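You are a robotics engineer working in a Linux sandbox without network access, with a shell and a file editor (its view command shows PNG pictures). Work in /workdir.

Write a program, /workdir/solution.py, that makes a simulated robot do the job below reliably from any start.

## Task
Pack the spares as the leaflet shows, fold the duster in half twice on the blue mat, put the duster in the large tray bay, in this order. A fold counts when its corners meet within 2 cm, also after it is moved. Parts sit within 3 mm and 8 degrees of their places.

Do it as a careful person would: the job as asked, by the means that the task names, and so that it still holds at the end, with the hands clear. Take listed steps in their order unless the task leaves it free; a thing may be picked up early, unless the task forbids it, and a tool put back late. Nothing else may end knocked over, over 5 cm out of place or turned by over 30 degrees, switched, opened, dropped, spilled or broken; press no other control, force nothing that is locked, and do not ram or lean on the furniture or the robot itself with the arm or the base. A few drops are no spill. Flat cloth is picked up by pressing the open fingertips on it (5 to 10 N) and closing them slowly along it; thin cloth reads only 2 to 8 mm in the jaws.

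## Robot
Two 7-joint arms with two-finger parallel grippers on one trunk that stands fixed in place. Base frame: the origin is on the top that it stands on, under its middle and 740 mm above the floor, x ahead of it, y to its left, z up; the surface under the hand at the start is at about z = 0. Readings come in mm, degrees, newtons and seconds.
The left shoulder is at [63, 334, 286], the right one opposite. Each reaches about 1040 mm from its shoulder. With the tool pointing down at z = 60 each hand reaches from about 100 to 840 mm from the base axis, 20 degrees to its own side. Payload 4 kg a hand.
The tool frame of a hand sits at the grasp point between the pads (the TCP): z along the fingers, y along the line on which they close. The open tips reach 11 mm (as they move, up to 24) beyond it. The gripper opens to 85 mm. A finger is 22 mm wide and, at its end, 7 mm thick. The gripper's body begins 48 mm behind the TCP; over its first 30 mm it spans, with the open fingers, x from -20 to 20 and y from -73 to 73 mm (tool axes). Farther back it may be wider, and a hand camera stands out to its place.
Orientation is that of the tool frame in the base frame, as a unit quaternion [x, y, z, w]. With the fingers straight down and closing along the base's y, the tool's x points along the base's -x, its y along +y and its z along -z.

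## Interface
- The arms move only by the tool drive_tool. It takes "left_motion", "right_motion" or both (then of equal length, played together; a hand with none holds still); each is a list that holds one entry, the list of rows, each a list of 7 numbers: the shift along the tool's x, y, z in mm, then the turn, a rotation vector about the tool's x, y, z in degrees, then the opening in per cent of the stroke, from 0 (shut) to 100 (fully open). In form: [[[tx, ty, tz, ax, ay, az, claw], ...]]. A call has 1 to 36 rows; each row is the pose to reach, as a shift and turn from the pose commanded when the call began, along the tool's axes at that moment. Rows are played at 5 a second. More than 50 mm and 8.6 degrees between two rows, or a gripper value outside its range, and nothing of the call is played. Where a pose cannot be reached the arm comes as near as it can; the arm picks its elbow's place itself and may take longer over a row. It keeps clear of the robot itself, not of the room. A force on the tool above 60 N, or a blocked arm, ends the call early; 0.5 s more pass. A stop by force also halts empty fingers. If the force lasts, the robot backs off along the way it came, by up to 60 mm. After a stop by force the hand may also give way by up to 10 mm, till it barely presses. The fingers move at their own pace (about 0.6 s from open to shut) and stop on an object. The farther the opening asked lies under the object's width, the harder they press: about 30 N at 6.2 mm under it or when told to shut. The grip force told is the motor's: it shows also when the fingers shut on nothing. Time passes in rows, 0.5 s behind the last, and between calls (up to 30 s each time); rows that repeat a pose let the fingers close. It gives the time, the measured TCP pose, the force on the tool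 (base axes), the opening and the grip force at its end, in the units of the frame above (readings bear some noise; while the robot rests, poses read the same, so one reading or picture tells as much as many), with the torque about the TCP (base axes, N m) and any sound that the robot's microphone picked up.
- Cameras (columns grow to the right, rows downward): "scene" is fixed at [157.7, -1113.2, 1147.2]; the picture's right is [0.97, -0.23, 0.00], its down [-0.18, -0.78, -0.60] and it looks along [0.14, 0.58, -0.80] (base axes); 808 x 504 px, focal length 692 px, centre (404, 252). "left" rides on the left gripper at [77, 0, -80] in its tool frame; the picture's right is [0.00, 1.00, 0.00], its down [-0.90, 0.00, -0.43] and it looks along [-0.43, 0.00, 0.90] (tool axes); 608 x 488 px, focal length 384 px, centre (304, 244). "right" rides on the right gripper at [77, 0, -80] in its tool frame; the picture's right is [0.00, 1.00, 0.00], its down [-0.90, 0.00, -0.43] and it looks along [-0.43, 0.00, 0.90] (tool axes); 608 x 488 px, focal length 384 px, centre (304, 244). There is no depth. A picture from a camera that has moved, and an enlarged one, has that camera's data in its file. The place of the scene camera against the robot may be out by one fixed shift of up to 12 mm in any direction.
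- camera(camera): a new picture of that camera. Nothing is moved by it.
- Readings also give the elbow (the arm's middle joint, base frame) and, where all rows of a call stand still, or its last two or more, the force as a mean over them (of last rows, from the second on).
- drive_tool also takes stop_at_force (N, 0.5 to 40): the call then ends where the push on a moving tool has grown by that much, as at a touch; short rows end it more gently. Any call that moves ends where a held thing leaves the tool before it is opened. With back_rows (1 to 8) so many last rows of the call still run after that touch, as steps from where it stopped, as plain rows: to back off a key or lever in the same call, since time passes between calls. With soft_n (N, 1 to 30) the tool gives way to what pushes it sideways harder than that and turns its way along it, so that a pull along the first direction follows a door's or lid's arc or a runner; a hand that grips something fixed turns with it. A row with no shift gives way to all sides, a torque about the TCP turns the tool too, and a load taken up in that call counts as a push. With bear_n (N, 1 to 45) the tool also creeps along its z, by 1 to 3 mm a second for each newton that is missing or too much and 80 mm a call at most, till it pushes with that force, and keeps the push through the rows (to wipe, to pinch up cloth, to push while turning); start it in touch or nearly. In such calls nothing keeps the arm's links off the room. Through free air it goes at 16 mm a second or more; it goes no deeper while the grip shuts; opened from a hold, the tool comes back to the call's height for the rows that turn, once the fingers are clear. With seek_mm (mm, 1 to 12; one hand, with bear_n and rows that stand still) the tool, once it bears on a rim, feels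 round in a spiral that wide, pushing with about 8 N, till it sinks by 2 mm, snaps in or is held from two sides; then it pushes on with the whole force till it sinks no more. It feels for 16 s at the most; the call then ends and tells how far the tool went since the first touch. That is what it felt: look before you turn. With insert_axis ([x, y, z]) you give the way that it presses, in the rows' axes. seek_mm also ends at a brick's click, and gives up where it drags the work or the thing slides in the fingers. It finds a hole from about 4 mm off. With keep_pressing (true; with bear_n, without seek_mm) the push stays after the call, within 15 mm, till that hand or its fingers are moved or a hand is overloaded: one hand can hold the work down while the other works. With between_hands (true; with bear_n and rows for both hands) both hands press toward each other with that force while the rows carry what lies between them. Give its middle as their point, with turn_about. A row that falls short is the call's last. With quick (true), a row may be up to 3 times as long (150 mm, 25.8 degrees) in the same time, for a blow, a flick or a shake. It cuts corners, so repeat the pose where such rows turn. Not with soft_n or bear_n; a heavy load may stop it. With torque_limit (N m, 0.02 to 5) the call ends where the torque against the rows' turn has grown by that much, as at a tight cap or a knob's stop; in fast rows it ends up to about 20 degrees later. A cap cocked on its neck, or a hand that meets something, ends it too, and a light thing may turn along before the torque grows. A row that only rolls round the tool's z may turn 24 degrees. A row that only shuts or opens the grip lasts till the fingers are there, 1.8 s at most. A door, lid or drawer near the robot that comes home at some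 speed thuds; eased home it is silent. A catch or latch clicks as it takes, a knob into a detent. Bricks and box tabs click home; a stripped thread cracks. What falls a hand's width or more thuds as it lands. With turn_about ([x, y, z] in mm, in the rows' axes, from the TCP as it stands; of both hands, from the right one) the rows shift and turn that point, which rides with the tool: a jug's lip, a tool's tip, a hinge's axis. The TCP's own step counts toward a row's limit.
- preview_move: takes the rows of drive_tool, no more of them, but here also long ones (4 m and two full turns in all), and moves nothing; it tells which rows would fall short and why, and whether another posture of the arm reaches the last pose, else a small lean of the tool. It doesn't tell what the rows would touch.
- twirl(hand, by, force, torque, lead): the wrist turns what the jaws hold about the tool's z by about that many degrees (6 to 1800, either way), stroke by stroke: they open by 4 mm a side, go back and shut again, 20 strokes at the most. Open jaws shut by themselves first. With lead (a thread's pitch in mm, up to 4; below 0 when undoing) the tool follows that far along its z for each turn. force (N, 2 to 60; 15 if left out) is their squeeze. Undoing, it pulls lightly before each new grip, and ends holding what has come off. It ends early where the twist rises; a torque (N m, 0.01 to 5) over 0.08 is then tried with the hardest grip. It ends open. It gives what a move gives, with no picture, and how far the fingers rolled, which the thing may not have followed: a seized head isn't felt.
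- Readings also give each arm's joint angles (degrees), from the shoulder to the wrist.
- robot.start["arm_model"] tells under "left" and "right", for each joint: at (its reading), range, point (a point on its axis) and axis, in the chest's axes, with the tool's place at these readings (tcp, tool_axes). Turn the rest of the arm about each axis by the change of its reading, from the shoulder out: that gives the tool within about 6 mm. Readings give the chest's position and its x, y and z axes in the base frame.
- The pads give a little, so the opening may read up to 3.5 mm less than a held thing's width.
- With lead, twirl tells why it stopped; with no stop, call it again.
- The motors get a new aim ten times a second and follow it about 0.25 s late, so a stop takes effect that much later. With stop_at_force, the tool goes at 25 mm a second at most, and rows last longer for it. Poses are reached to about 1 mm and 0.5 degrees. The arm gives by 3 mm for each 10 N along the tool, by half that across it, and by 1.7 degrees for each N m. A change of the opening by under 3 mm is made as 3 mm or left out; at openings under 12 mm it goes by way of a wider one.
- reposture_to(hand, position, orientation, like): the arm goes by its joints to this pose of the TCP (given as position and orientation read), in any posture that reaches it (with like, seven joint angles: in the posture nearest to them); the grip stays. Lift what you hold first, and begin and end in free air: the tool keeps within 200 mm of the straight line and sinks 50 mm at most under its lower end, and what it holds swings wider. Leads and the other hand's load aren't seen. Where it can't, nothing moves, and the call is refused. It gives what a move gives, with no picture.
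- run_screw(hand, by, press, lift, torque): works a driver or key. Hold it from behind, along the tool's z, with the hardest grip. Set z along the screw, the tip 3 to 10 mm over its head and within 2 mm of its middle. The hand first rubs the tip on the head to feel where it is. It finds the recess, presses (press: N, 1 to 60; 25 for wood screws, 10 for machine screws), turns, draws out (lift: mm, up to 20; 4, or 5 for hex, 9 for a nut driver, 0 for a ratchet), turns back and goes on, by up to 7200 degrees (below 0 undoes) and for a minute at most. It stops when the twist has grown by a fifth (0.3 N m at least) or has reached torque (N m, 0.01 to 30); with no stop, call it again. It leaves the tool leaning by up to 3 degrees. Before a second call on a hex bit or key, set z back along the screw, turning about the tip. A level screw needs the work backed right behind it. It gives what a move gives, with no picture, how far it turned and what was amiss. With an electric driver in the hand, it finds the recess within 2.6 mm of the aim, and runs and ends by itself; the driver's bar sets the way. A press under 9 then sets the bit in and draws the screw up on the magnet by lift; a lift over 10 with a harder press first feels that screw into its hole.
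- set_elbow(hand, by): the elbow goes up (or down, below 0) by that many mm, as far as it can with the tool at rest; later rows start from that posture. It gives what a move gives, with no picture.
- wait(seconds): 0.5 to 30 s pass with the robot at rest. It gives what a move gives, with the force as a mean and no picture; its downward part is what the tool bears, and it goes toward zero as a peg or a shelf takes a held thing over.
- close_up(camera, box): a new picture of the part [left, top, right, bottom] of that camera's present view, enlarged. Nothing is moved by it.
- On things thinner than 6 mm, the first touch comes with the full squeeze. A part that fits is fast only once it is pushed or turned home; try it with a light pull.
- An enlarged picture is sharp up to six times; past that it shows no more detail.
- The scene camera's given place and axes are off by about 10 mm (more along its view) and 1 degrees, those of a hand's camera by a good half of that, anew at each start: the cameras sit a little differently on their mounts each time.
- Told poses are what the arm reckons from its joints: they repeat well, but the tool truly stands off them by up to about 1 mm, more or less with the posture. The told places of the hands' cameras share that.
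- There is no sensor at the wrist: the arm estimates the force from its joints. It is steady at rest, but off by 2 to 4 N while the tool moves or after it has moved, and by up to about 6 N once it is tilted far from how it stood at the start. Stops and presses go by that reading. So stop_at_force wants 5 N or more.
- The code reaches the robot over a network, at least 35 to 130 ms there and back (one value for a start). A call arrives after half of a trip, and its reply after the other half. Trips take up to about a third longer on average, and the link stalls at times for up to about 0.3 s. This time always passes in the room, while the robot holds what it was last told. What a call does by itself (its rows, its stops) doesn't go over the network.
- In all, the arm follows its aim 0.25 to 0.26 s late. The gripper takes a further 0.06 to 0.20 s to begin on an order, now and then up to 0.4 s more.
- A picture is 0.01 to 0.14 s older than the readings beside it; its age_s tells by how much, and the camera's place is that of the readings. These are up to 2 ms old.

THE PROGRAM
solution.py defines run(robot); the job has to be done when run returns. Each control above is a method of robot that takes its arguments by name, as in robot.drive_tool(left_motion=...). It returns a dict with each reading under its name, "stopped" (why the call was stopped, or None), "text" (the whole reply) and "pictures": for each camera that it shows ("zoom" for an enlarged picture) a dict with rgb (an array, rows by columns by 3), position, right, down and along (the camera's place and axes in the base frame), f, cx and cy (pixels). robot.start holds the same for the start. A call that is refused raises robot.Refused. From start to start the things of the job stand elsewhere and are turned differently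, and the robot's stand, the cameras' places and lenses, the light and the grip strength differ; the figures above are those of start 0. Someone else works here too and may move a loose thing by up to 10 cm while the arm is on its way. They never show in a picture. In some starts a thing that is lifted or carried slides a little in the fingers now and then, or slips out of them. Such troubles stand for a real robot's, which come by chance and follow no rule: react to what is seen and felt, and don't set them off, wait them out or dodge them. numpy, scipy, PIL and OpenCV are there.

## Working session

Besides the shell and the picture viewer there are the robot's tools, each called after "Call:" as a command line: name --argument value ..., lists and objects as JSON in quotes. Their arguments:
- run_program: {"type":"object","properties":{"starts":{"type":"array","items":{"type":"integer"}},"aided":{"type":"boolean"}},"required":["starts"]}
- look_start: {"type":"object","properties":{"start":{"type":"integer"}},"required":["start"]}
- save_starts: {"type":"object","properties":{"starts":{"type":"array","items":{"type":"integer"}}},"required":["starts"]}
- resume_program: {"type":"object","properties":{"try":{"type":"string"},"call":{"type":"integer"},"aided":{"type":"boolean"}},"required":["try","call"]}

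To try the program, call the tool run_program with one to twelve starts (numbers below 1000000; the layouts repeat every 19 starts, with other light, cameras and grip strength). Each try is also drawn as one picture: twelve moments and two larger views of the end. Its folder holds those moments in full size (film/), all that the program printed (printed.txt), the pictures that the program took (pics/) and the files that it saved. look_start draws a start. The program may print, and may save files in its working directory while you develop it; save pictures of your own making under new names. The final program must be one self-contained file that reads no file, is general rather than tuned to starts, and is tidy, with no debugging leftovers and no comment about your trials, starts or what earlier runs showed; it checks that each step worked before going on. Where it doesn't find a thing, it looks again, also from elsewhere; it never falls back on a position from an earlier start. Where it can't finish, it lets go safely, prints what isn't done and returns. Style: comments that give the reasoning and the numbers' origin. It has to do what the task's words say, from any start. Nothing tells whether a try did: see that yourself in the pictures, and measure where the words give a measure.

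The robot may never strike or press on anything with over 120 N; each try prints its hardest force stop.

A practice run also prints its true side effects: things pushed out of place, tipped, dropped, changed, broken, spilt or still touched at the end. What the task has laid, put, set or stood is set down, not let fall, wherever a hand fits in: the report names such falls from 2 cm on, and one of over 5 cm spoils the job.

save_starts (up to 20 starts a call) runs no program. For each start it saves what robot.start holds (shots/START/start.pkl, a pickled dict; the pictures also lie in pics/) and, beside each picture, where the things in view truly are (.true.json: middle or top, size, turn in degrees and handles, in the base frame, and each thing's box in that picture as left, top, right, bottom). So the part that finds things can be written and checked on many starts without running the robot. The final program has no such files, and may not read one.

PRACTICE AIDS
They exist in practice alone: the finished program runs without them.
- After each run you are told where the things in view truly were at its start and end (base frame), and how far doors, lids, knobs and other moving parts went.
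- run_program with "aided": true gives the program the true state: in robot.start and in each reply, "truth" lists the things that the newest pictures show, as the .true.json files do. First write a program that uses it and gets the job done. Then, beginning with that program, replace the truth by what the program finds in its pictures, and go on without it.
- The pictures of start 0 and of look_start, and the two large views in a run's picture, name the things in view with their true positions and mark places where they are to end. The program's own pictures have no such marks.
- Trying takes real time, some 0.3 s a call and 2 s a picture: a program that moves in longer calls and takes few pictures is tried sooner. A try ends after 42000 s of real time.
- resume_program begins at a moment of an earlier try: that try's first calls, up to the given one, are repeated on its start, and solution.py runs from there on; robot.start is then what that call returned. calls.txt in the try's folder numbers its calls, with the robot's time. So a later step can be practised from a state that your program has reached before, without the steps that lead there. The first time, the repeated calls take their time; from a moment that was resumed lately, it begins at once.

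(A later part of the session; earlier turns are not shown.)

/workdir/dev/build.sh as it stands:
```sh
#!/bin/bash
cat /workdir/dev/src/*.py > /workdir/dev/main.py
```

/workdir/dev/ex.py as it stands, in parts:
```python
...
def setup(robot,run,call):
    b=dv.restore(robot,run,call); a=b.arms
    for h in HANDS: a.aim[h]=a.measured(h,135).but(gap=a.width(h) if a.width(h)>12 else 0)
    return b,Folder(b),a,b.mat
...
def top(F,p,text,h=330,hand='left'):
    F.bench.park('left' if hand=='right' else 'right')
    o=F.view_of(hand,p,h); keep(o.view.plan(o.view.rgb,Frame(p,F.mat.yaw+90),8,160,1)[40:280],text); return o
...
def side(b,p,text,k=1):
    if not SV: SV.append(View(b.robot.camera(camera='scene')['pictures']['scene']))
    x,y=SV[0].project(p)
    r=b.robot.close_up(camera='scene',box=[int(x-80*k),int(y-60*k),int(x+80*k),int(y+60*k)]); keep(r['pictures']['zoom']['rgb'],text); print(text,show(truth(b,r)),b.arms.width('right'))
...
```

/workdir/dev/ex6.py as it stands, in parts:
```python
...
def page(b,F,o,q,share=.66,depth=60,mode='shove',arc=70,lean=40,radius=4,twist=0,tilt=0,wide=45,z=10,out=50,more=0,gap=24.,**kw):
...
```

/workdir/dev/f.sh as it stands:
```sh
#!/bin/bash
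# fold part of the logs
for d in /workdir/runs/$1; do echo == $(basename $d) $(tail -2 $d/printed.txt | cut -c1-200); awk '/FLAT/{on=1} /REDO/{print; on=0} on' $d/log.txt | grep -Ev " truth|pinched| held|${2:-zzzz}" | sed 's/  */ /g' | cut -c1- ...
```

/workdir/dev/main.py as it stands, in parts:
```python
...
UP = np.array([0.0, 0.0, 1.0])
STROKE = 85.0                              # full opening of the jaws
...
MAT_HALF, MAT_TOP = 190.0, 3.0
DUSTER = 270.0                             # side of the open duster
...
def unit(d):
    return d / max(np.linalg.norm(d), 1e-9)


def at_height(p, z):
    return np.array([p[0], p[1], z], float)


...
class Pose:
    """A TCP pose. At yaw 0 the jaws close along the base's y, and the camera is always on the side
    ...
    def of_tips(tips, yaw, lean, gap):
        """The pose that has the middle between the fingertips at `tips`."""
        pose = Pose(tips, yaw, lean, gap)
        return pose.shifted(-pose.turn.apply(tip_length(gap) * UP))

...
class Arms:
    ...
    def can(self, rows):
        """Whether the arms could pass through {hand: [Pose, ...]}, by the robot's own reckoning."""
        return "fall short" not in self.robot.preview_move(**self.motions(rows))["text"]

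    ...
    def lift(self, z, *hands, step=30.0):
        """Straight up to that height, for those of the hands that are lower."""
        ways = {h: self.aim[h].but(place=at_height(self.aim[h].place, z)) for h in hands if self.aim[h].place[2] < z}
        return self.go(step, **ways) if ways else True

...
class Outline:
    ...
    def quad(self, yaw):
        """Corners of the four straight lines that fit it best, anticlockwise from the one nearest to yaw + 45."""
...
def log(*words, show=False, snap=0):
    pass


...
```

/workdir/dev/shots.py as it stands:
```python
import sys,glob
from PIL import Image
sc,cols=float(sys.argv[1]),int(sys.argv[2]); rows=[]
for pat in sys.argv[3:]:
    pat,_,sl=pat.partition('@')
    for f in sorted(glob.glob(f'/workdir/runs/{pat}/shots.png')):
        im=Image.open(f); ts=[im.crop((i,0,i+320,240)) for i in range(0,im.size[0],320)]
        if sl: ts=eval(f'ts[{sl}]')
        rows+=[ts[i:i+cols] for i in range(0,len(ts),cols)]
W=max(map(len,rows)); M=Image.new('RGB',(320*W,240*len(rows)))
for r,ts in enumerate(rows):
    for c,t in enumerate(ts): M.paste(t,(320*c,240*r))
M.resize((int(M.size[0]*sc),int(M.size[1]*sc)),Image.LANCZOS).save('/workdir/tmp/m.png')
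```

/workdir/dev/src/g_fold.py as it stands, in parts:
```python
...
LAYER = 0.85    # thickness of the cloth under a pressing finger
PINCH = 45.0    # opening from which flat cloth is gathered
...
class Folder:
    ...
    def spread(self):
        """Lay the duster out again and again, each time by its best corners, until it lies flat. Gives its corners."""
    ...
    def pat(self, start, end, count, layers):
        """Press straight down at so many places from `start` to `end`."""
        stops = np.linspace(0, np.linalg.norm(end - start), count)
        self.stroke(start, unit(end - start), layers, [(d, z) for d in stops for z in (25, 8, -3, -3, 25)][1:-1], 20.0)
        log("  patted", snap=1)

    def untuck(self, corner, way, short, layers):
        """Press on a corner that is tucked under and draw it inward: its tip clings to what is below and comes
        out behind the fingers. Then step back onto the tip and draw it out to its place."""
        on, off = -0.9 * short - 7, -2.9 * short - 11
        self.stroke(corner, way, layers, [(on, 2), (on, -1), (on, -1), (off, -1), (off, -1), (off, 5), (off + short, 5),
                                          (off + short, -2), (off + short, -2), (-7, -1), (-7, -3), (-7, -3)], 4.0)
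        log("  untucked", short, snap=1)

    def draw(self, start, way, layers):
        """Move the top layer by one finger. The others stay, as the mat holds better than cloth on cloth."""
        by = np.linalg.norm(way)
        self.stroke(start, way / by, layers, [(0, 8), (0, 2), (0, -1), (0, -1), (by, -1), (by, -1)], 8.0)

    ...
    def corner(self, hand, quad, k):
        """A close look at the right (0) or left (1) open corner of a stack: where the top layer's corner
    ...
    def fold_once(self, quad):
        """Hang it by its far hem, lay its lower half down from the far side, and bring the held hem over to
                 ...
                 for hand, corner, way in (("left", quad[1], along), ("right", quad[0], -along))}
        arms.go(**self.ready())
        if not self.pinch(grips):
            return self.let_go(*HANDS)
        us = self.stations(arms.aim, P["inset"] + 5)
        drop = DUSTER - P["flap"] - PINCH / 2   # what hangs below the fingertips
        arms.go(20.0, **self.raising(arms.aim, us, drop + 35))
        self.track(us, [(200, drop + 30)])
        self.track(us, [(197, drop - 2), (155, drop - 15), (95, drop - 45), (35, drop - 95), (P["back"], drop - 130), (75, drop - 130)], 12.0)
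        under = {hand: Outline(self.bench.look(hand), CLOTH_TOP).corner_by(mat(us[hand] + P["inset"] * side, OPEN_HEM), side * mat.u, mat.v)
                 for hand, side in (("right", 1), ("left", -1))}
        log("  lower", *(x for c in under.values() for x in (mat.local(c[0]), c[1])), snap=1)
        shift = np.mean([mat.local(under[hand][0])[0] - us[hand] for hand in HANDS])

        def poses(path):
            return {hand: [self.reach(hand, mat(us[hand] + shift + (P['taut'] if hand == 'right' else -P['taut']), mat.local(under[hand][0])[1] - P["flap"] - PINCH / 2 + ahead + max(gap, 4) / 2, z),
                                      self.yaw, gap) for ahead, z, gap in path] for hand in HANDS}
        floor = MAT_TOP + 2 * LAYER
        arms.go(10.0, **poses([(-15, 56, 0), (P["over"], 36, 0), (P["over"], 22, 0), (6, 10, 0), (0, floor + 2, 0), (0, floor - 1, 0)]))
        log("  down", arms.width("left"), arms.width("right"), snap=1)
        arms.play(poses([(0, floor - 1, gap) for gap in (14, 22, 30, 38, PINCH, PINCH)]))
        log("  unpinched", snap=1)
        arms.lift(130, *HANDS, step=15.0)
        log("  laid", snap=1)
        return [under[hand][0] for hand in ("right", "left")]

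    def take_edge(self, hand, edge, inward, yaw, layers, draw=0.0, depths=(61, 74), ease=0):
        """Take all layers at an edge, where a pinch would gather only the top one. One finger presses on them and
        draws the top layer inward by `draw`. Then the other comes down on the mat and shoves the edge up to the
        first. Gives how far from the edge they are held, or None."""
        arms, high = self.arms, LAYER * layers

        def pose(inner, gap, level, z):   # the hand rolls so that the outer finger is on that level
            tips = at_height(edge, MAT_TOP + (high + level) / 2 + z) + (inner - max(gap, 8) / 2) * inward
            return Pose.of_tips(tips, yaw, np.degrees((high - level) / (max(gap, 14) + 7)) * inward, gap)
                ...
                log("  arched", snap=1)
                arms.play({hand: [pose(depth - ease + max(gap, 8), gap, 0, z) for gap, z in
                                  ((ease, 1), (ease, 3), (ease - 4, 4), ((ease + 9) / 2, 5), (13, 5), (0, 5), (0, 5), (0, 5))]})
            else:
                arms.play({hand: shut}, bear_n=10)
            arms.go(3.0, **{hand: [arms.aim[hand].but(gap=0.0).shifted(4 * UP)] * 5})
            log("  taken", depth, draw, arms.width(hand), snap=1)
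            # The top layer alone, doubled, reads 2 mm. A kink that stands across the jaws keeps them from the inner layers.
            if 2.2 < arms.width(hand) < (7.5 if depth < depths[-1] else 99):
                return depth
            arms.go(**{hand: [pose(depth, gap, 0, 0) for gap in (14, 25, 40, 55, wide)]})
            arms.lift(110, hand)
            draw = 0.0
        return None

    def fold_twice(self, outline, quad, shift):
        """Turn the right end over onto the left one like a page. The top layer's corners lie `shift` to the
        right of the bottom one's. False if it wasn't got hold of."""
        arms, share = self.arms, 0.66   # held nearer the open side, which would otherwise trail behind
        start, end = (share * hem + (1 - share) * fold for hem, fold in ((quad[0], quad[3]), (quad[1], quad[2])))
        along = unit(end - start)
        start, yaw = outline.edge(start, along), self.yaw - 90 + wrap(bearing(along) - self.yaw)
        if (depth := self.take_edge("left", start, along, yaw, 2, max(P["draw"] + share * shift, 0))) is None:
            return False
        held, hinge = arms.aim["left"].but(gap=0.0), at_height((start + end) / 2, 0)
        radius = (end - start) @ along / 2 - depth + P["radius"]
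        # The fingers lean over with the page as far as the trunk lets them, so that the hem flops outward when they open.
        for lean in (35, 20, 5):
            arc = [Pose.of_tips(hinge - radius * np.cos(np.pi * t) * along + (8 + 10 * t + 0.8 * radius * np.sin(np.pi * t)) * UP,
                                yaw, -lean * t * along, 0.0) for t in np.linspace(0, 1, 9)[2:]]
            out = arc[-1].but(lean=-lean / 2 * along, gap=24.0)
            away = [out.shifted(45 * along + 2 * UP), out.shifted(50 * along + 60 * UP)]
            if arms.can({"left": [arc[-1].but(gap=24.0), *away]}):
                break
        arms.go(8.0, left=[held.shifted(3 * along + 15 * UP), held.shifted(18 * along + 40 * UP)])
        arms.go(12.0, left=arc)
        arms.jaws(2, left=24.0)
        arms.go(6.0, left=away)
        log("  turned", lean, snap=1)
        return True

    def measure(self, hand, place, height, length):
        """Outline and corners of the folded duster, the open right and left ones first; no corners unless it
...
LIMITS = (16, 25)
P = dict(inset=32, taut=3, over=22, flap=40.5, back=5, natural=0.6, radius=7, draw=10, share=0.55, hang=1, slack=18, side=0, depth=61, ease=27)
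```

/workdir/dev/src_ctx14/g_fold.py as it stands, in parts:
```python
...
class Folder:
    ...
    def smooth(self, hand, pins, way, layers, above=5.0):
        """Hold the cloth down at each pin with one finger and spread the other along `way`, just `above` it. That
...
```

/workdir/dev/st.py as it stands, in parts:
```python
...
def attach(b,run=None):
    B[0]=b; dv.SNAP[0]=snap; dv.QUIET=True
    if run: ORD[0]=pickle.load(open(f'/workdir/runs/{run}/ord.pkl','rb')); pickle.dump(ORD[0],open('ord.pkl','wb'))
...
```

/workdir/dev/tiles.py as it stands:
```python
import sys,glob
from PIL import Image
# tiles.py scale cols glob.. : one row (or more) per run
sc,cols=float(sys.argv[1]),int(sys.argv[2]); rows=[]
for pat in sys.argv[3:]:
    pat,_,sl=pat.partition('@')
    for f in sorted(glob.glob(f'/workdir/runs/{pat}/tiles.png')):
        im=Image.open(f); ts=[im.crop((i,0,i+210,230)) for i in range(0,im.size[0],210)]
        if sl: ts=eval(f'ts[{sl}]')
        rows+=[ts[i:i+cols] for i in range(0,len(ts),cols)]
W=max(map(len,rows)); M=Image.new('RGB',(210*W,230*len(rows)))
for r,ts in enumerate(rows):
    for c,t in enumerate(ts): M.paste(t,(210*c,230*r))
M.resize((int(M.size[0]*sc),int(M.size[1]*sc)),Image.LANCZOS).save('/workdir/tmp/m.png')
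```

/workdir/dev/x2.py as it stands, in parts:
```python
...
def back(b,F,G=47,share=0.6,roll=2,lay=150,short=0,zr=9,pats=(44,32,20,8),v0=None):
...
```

View /workdir/tmp/m.png

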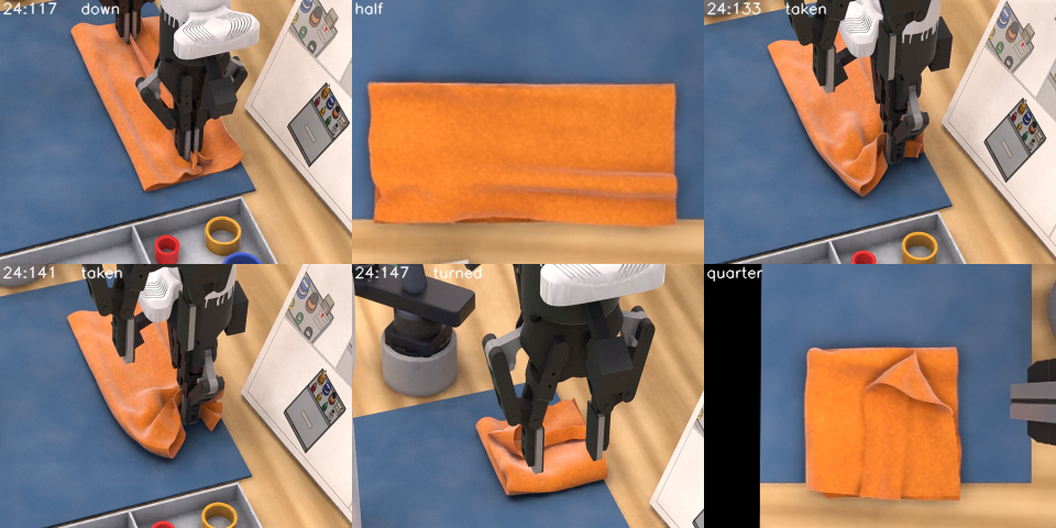

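```bash
cd /workdir; grep -n "def smooth" -A32 dev/src_ctx13/g_fold.py; grep -n "smooth(" dev/src_ctx13/g_fold.py; ls runs/181_start24/pics | grep png | tail -4; tail -22 runs/181_start24/calls.txt | cut -c1-100
```

```text
351:    def smooth(self, hand, pins, way, layers, above=5.0):
352-        """Hold the cloth down at each pin with one finger and spread the other along `way`, just `above` it. That
353-        rolls out a hem that lies curled back. The hand leans so that only the first finger presses. False if out of reach."""
354-        arms, yaw = self.arms, 150 + wrap(bearing(way) - 60, 180)
355-
356-        def pose(pin, gap):
357-            lean = np.arcsin(above / (gap + 7))
358-            tips = at_height(pin, MAT_TOP + LAYER * layers) + (gap / 2 + 7) * (np.cos(lean) * way + np.sin(lean) * UP)
359-            return Pose.of_tips(tips, yaw, np.degrees(lean) * way, gap)
360-        self.bench.park(OTHER[hand])
361-        for pin in pins:
362-            rows = [pose(pin, gap) for gap in (16, *np.arange(16, STROKE + 1, 4.6))]
363-            if self.strain(hand, rows[-1]) == np.inf or not arms.can({hand: [rows[0].shifted(45 * UP), rows[0], rows[-1]]}):
364-                log("  no smooth", hand)
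365-                return False
366-            arms.go(**{hand: rows[0].shifted(45 * UP)})
367-            arms.go(8.0, **{hand: [rows[0].shifted(z * UP) for z in (8, 2, -2)]})
368-            arms.play({hand: [row.shifted(-2 * UP) for row in rows] + [rows[-1].shifted(z * UP) for z in (8, 45)]})
369-        arms.lift(110, hand)
370-        log("  smoothed", snap=1)
371-        return True
372-
373-    def dress(self, quad, layers, *corners):
374-        """Pat these corners of the quad flat, from the inside out."""
375-        for k in corners:
376-            along, across = (unit(quad[j] - quad[k]) for j in (k ^ 1, 3 - k))
377-            spots = [quad[k] + u * along + v * across for v in (33, 19, 5) for u in (29, 9)]
378-            for hand, other, yaw in (("left", "right", self.yaw), ("left", "right", self.yaw + 180), ("right", "left", self.yaw)):
379-                self.bench.park(other)
380-                if self.pat(hand, yaw % 330, spots, layers):
381-                    break
382-                log("  no pat", k, hand, yaw)
383-
292:            any(self.smooth(hand, [quad[k] - 92 * outward], outward, 1, 3.0 if self.eared else 5.0) for hand in HANDS)
351:    def smooth(self, hand, pins, way, layers, above=5.0):
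478:        self.smooth("left", [quad[1] - 88 * along - v * across for v in (55, 16, 105)], along, 4)
180_zoom.png
187_scene.png
189_left.png
191_left.png
136 291.8 s preview_move
137 293.0 s drive_tool
138 295.6 s drive_tool
139 301.0 s drive_tool
140 302.7 s drive_tool
141 302.8 s close_up
142 303.0 s preview_move
143 304.8 s drive_tool
144 309.4 s drive_tool
145 311.1 s drive_tool
146 315.3 s drive_tool
147 315.4 s close_up
148 315.7 s preview_move
149 317.3 s drive_tool
150 325.1 s drive_tool
151 326.5 s drive_tool
152 327.4 s drive_tool
153 327.5 s camera
154 333.9 s drive_tool
155 334.0 s camera
156 338.0 s drive_tool
157 338.0 s camera
```

```bash
cd /workdir; python3 - <<'E'
p='dev/src/g_fold.py'; s=open(p).read()
s=s.replace('''    def untuck(self''','''    def smooth(self, hand, pins, way, yaw, layers):
        """Hold the cloth down at each pin with one finger and spread the other along `way`, 5 mm above it. That
        rolls out a hem that lies curled back. The hand leans so that only the first finger presses."""
        def pose(pin, gap, z):
            lean = np.arcsin(P["float"] / (gap + 7))
            tips = at_height(pin, MAT_TOP + LAYER * layers + z) + (gap / 2 + 7) * (np.cos(lean) * way + np.sin(lean) * UP)
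            return Pose.of_tips(tips, yaw, np.degrees(lean) * way, gap)
        for pin in pins:
            rows = [*(pose(pin, 14, z) for z in (8, 2, -2)), *(pose(pin, gap, -2) for gap in np.linspace(14, STROKE, 13)),
                    *(pose(pin, STROKE, z) for z in (-2, 8, 45))]
            if self.arms.can({hand: [pose(pin, 14, 45), rows[2], rows[-3]]}):
                self.arms.go(**{hand: pose(pin, 14, 45)})
                self.arms.go(15.0, **{hand: rows})
                log("  smoothed", snap=1)
        self.arms.lift(110, hand)

    def untuck(self''').replace("P = dict(","P = dict(float=5, ").replace("draw=10,","draw=14,")
s=s.replace('''        log("  turned", lean, snap=1)
        return True''','''        log("  turned", lean, snap=1)
        pin = 88 if depth < 70 else 118
        self.smooth("left", [t * quad[1] + (1 - t) * quad[2] - pin * along for t in (0.62, 0.88)], along, yaw, 4)
        return True''')
open(p,'w').write(s)
E
bash dev/build.sh
cat > dev/ex8.py <<'E'
from st import *
def go(robot,run_,call,**p):
    b,F,a,mat=setup(robot,run_,call); attach(b); main.P.update(slack=30,**p); SIDES.extend(['taken'])
    R,L=F.fold_once(F.spread())
    al=unit(R-L)
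    F.pat(R-40*mat.v-12*al,L-40*mat.v+12*al,7,2)
    o,q=F.measure('left',mat(15,110),500,270); top(F,mat(15,110),'half',500)
    F.fold_twice(o,q,0)
    top(F,mat(-50,110),'quarter',330)
    F.pat(q[1]-16*mat.v+40*al,q[1]-16*mat.v+8*al,3,4)
    F.corner('left',q,1); top(F,mat(-50,110),'quarter',330)
    print('\n'.join(l for l in dv.LOG if 'truth' not in l))
E
```

```text
(no output)
```

Call:
resume_program --try "175_start24" --call 98 --aided true

```text
start 24: the program ran to its end; ended at 379 s after 75 calls; force stops 0; side effects: none; picture: runs/182_start24/film.png
truly, at the start (base frame, mm): spares tray middle [389.0, -438.0, 12.0], turned -45.0 degrees; red wire nozzle middle [598.0, -587.0, 23.0], turned -48.0 degrees; yellow wire nozzle middle [369.0, -655.0, 23.0], turned -57.0 degrees; green wire nozzle middle [518.0, -644.0, 23.0], turned -29.0 degrees; spare sensor middle [605.0, -453.0, 23.0], turned -54.0 degrees; oil dropper middle [685.0, -488.0, 37.0], turned -17.0 degrees; grease pot middle [466.0, -682.0, 16.0], turned -34.0 degrees; test wire spool middle [532.0, -559.0, 17.0], turned -41.0 degrees; fuse pack middle [566.0, -499.0, 16.0], turned -11.0 degrees; duster middle [184.0, -192.0, 23.0], its own corners [[86.0, -217.0, 16.0], [173.0, -241.0, 5.0], [193.0, -240.0, 18.0], [220.0, -118.0, 4.0]], 24% lying open; blue mat top [159.0, -202.0, 3.0], turned -45.0 degrees; large tray bay top [344.0, -483.0, 4.0], turned -45.0 degrees; leaflet middle [588.0, -138.0, 133.0], turned -33.0 degrees
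truly, at the end (base frame, mm): spares tray middle [389.0, -438.0, 12.0], turned -45.0 degrees; red wire nozzle middle [598.0, -587.0, 23.0], turned -48.0 degrees; yellow wire nozzle middle [369.0, -655.0, 23.0], turned -57.0 degrees; green wire nozzle middle [518.0, -644.0, 23.0], turned -29.0 degrees; spare sensor middle [605.0, -453.0, 23.0], turned -54.0 degrees; oil dropper middle [685.0, -488.0, 37.0], turned -17.0 degrees; grease pot middle [466.0, -682.0, 16.0], turned -34.0 degrees; test wire spool middle [532.0, -559.0, 17.0], turned -41.0 degrees; fuse pack middle [566.0, -499.0, 16.0], turned -11.0 degrees; duster middle [222.0, -58.0, 9.0], its own corners [[235.0, 33.0, 8.0], [239.0, 33.0, 1.0], [225.0, 36.0, 7.0], [217.0, 22.0, 1.0]], 27% lying open; blue mat top [159.0, -202.0, 3.0], turned -45.0 degrees; large tray bay top [344.0, -483.0, 4.0], turned -45.0 degrees; leaflet middle [595.0, -132.0, 133.0], turned -35.0 degrees
 flat? 1 [272.4 272.  274.1 263.6] [2.  6.2 4.2 1.6] 9.56 0.95
 flat? 1 [272.4 272.  274.1 263.6] [2.  6.2 4.2 1.6] 9.56 0.95
 FLAT 230 160,-83,4 162,192,5 -111,177,20 -106,-82,20 |384
  pinched ('l', 28, 2.0) ('r', 29, 3.5)
  lower [157. 204.] 2.57 [-118.6  196.3] 4.71 157,197,17 152,82,49 -113,97,61 -114,197,1 |293
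  down 2 2 157,198,15 152,171,13 -112,152,23 -114,197,1 |273
  unpinched 157,201,8 153,201,15 -120,184,18 -114,198,4 |278
  laid 158,202,5 152,206,15 -118,196,18 -115,198,1 |276
  patted 158,202,4 152,206,14 -115,206,15 -114,197,1 |273
 measure [273.7 137.4 273.8 120.8] [1.3 3.  2.9 0.6] 8.41 True 158,202,4 152,206,14 -115,206,15 -114,197,1 |273
  taken 61 14 8.4 121,187,14 101,207,42 -116,206,15 -114,197,1 |238
  !! left F [-3.9  5.2 12.6]
  taken 74 0 3.3 108,163,9 71,196,46 -116,206,15 -114,197,1 |228
  turned 35 -103,196,15 -106,216,1 -118,213,7 -114,197,1 |25
  smoothed -100,207,7 -106,218,1 -118,213,7 -115,198,1 |22
  smoothed -110,211,9 -106,220,1 -120,213,8 -116,196,1 |26
  patted -111,218,8 -108,220,1 -120,213,7 -116,197,1 |25
  corner 1 [-118.7  211.8] [-112.2  216.9] [-120.7  213.3] -111,218,8 -108,220,1 -120,213,7 -116,197,1 |25
```

```bash
cd /workdir; python3 dev/shots.py 1.1 3 '182_*'
```

```text
(no output)
```

View /workdir/tmp/m.png

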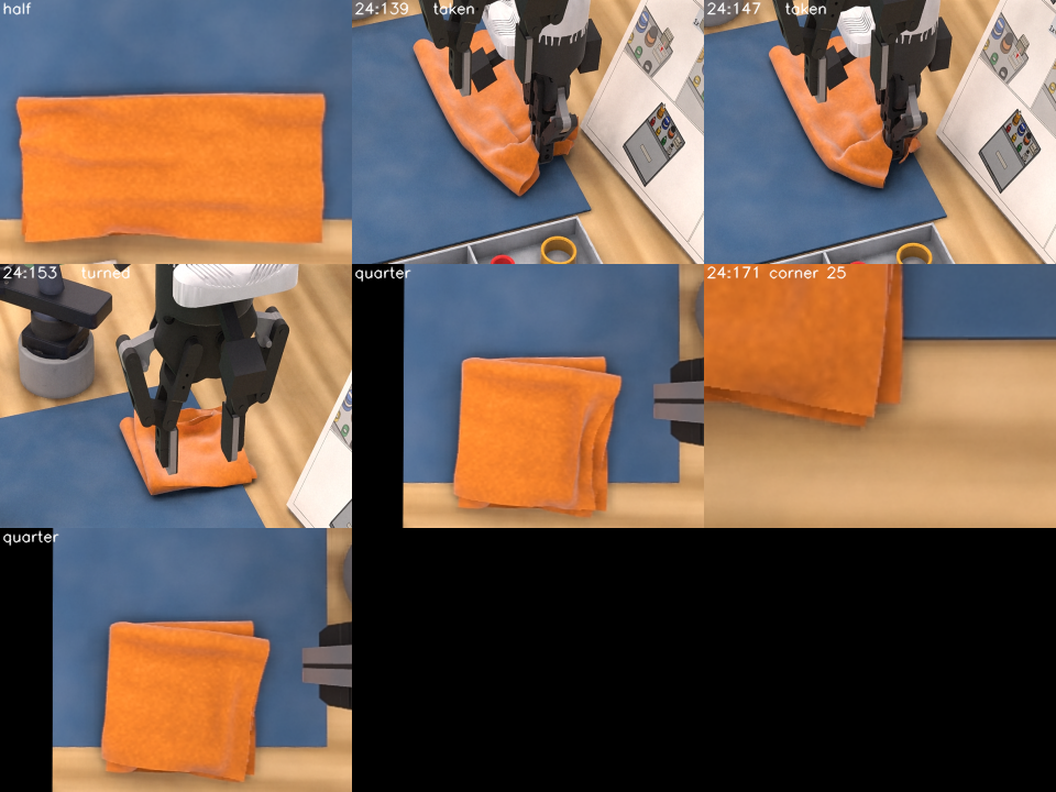

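```bash
cd /workdir; python3 - <<'E'
p='dev/src/g_fold.py'; s=open(p).read()
s=s.replace("def smooth(self, hand, pins, way, yaw, layers):","def smooth(self, hand, pins, way, yaw, layers, above):").replace('np.arcsin(P["float"] / (gap + 7))','np.arcsin(above / (gap + 7))').replace("along, yaw, 4)\n",'along, yaw, 4, P["float"])\n')
s=s.replace("back=5,","back=-15, short=8, jam=9, iron=1.5,").replace('- P["flap"] - PINCH / 2 + ahead','- P["flap"] - P["short"] - PINCH / 2 + ahead')
s=s.replace("(155, drop - 15), (95, drop - 45), (35, drop - 95)","(150, drop - 13), (85, drop - 42), (20, drop - 92)")
a=s.index('    def fold_twice('); b=s.index('        along = unit(end - start)\n',a)
s=s[:a]+'''    def fold_twice(self, outline, quad, shift):
        """Turn the right end over onto the left one like a page. The top layer's corners lie `shift` to the
        right of the bottom one's. False if it wasn't got hold of."""
        arms, share = self.arms, 0.63   # held nearer the open side, which would otherwise trail behind
        start, end = quad[:2] + (1 - share) * DUSTER / 2 * np.cross(unit(quad[0] - quad[1]), UP)
'''+s[b:]
s=s.replace('< (7.5 if depth','< (P["jam"] if depth')
s=s.replace('''    def take_edge(''','''    def match_hems(self, under):
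        """Pull the upper half's corners onto these of the lower one, and crease the fold so that they stay there."""
        along = unit(under[0] - under[1])
        inward = np.cross(along, UP)
        quad = np.array([*under, *(under[::-1] + DUSTER / 2 * inward)])
        self.pat(quad[0] + P["flap"] * inward - 14 * along, quad[1] + P["flap"] * inward + 14 * along, 7, 2)
        for k in (0, 1):
            top = self.corner("left", quad, k)[0]
            if (miss := (top - quad[k]) @ inward) > 5:
                self.draw(quad[k] + (miss + 45) * inward + 20 * along * (2 * k - 1), -(miss - 2) * inward, 2)
                log("  drawn", miss, snap=1)
        self.smooth("left", [t * quad[3] + (1 - t) * quad[2] - 78 * inward for t in (0.93, 0.12, 0.7, 0.42)], inward, self.yaw, 2, P["iron"])

    def take_edge(''')
s=s.replace('return [under[hand][0] for hand in ("right", "left")]','return np.array([under[hand][0] for hand in ("right", "left")])')
open(p,'w').write(s)
E
bash dev/build.sh
cat > dev/ex8.py <<'E'
from st import *
def go(robot,run_,call,**p):
    b,F,a,mat=setup(robot,run_,call); attach(b); main.P.update(slack=30,**p); SIDES.extend(['taken'])
    U=F.fold_once(F.spread()); al=unit(U[0]-U[1])
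    F.match_hems(U)
    o,q=F.measure('left',mat(15,110),500,270); top(F,mat(15,110),'half',500); side(b,mat(15,110),'side',1.3)
    q[:2]=(q[:2]+U)/2
    F.fold_twice(o,q,0)
    top(F,mat(-50,110),'quarter',330)
    F.pat(q[1]-16*mat.v+40*al,q[1]-16*mat.v+8*al,3,4)
    F.corner('left',q,1)
    print('\n'.join(l for l in dv.LOG if 'truth' not in l))
E
```

```text
(no output)
```

Call:
resume_program --try "175_start24" --call 98 --aided true

```text
start 24: the program ran to its end; ended at 393 s after 88 calls; force stops 0; side effects: none; picture: runs/183_start24/film.png
truly, at the start (base frame, mm): spares tray middle [389.0, -438.0, 12.0], turned -45.0 degrees; red wire nozzle middle [598.0, -587.0, 23.0], turned -48.0 degrees; yellow wire nozzle middle [369.0, -655.0, 23.0], turned -57.0 degrees; green wire nozzle middle [518.0, -644.0, 23.0], turned -29.0 degrees; spare sensor middle [605.0, -453.0, 23.0], turned -54.0 degrees; oil dropper middle [685.0, -488.0, 37.0], turned -17.0 degrees; grease pot middle [466.0, -682.0, 16.0], turned -34.0 degrees; test wire spool middle [532.0, -559.0, 17.0], turned -41.0 degrees; fuse pack middle [566.0, -499.0, 16.0], turned -11.0 degrees; duster middle [184.0, -192.0, 23.0], its own corners [[86.0, -217.0, 16.0], [173.0, -241.0, 5.0], [193.0, -240.0, 18.0], [220.0, -118.0, 4.0]], 24% lying open; blue mat top [159.0, -202.0, 3.0], turned -45.0 degrees; large tray bay top [344.0, -483.0, 4.0], turned -45.0 degrees; leaflet middle [588.0, -138.0, 133.0], turned -33.0 degrees
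truly, at the end (base frame, mm): spares tray middle [389.0, -438.0, 12.0], turned -45.0 degrees; red wire nozzle middle [598.0, -587.0, 23.0], turned -48.0 degrees; yellow wire nozzle middle [369.0, -655.0, 23.0], turned -57.0 degrees; green wire nozzle middle [518.0, -644.0, 23.0], turned -29.0 degrees; spare sensor middle [605.0, -453.0, 23.0], turned -54.0 degrees; oil dropper middle [685.0, -488.0, 37.0], turned -17.0 degrees; grease pot middle [466.0, -682.0, 16.0], turned -34.0 degrees; test wire spool middle [532.0, -559.0, 17.0], turned -41.0 degrees; fuse pack middle [566.0, -499.0, 16.0], turned -11.0 degrees; duster middle [209.0, -89.0, 8.0], its own corners [[227.0, -6.0, 16.0], [218.0, 2.0, 11.0], [211.0, 7.0, 13.0], [209.0, 3.0, 4.0]], 26% lying open; blue mat top [159.0, -202.0, 3.0], turned -45.0 degrees; large tray bay top [344.0, -483.0, 4.0], turned -45.0 degrees; leaflet middle [595.0, -132.0, 133.0], turned -35.0 degrees
side 165,167,7 163,165,14 -108,177,19 -108,178,4 |273 45.1
 flat? 1 [272.4 272.  274.1 263.6] [2.  6.2 4.2 1.6] 9.56 0.95
 flat? 1 [272.4 272.  274.1 263.6] [2.  6.2 4.2 1.6] 9.56 0.95
 FLAT 230 160,-83,4 162,192,5 -111,177,20 -106,-82,20 |384
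  pinched ('l', 28, 2.0) ('r', 29, 3.5)
  lower [162.4 169.5] 0.42 [-113.7  176.9] 4.78 165,165,13 149,94,79 -113,95,61 -107,177,4 |291
  down 2 2.4 165,165,13 159,120,17 -105,128,23 -107,177,4 |273
  unpinched 164,166,10 160,157,18 -111,167,18 -108,178,4 |276
  laid 164,166,9 160,160,18 -109,174,17 -108,178,4 |274
  patted 165,167,6 161,168,14 -107,177,19 -108,178,4 |273
  corner 0 [162.4 169.5] [160.3 167.5] [163.4 167.5] 165,167,6 161,168,14 -107,177,19 -108,178,4 |273
  corner 1 [-113.7  176.9] [-106.8  177.7] [-108.2  178.2] 165,167,6 161,168,14 -107,177,19 -108,178,4 |273
  smoothed 165,167,7 164,164,14 -107,177,19 -108,178,4 |273
  smoothed 165,167,7 163,163,14 -108,177,19 -108,178,4 |273
  smoothed 165,167,7 162,164,14 -108,177,19 -108,178,4 |273
  smoothed 165,167,7 163,165,14 -108,177,19 -108,178,4 |273
 measure [274.9 134.3 274.7 131.2] [0.5 3.4 2.2 1.3] 2.7 True 165,167,7 163,165,14 -108,177,19 -108,178,4 |273
  taken 61 14 3.3 125,138,14 121,159,32 -109,177,19 -108,178,4 |237
  turned 35 -89,177,29 -100,180,12 -109,183,14 -108,178,4 |31
  smoothed -91,181,14 -100,183,13 -109,181,16 -108,178,4 |20
  smoothed -89,184,14 -101,183,14 -109,181,16 -108,178,4 |22
  patted -89,184,16 -101,184,11 -109,182,13 -108,178,4 |23
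  corner 1 [-113.2  179.3] [-88.1 184.8] [-110.7  181.2] -89,184,16 -101,184,11 -109,182,13 -108,178,4 |23
```

```bash
cd /workdir; python3 dev/shots.py 1.1 3 '183_*'
```

```text
(no output)
```

View /workdir/tmp/m.png

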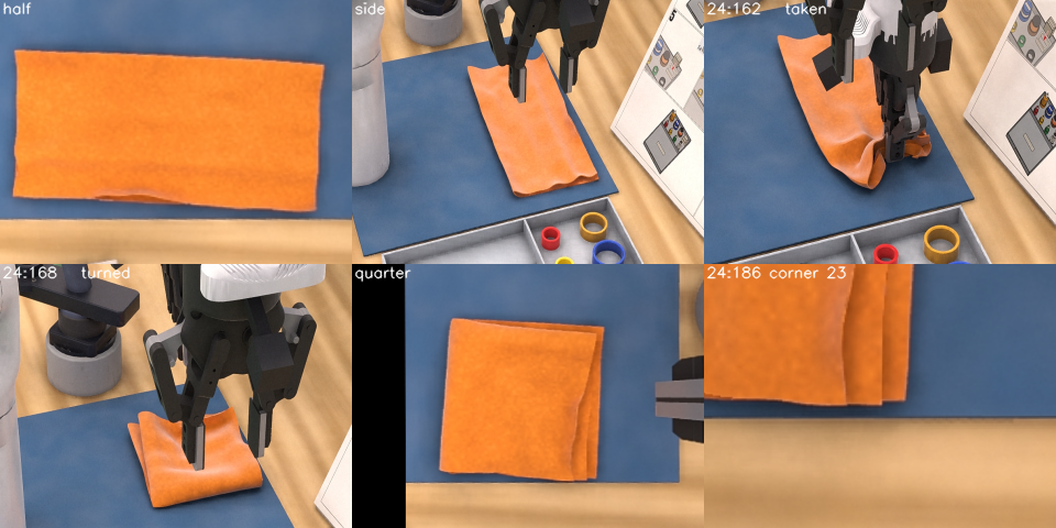

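```bash
cd /workdir; bash dev/f.sh '177_start[23][094]' 'zzz' 150 | grep -E "==|arched|gate|landed|opened|patted|taken .. 0|APART l"; python3 dev/shots.py 1 4 '177_start29@-4:' '177_start30@-4:'
```

```text
== 177_start29
[171] APART left 7.9 11.88 -94,42,15 -95,51,10 -99,61,16 -94,35,10 |27
[180] arched -89,43,14 -90,53,11 -99,61,17 -94,35,10 |28
[183] taken 61 0 9.6 -82,37,15 -84,49,11 -93,58,17 -94,35,9 |24
[186] gate 9.6 82,-101,15 83,-89,8 72,-78,14 63,-96,12 |26
[188] landed 9.6 297,-142,16 294,-129,12 285,-120,19 275,-140,14 |25
[193] opened 279,-142,16 275,-129,12 266,-121,19 256,-139,14 |25
[199] patted 280,-143,16 278,-129,11 269,-121,18 259,-141,14 |25
== 177_start30
[208] APART left 3.23 4.38 -95,33,7 -100,34,5 -96,43,4 -103,59,5 |27
[216] arched -94,35,7 -98,35,5 -96,43,4 -103,59,5 |26
[219] taken 74 0 6 -90,38,8 -94,37,7 -94,44,4 -103,59,6 |25
[222] gate 4.8 261,-134,63 262,-134,58 272,-123,53 271,-113,37 |35
[224] landed 5.2 305,-130,10 303,-132,8 303,-121,6 291,-111,11 |24
[229] opened 281,-130,10 279,-131,8 279,-120,6 267,-111,11 |24
[235] patted 279,-130,10 277,-132,8 278,-120,6 266,-111,10 |24
== 177_start34
[167] APART left 18.87 11.05 -99,73,19 -98,46,4 -84,26,4 -87,61,4 |52
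[175] arched -93,74,21 -97,44,4 -84,27,4 -87,61,4 |51
[178] taken 74 0 7.1 -82,69,22 -94,41,12 -84,26,4 -87,61,4 |47
[181] gate 7.1 262,-108,62 267,-129,45 284,-138,55 276,-104,53 |38
[183] landed 7.1 307,-111,18 294,-132,17 304,-143,5 305,-109,6 |35
[188] opened 285,-110,19 272,-132,16 281,-143,5 283,-108,6 |36
[194] patted 285,-110,19 273,-132,16 284,-143,5 286,-108,6 |36
```

View /workdir/tmp/m.png

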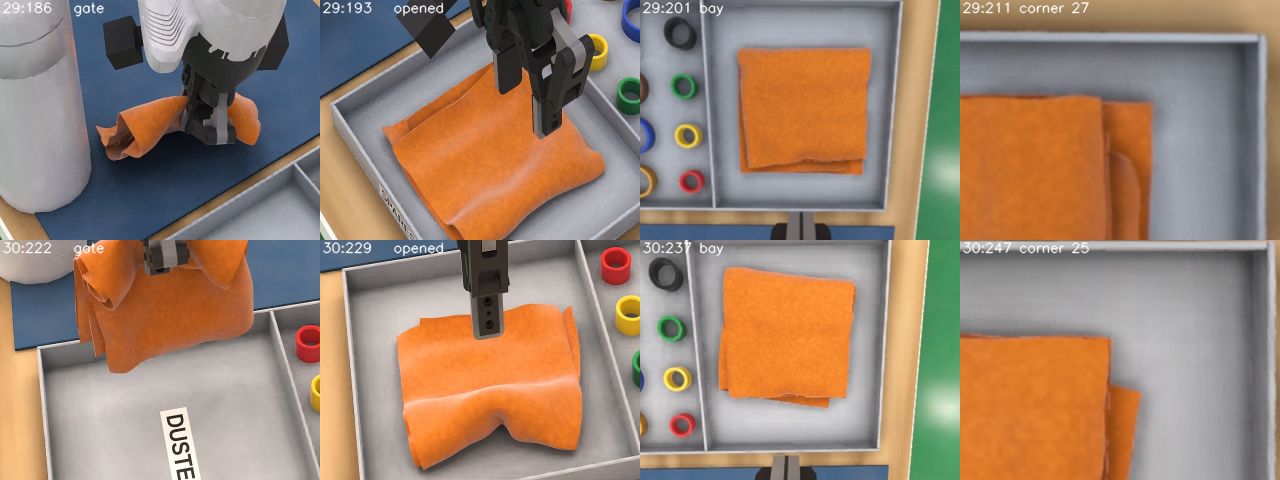

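```bash
cd /workdir; python3 dev/tiles.py 0.9 8 '177_start41@3:11' '177_start43@4:20' '177_start32@2:18' '177_start33@2:18'
```

```text
(no output)
```

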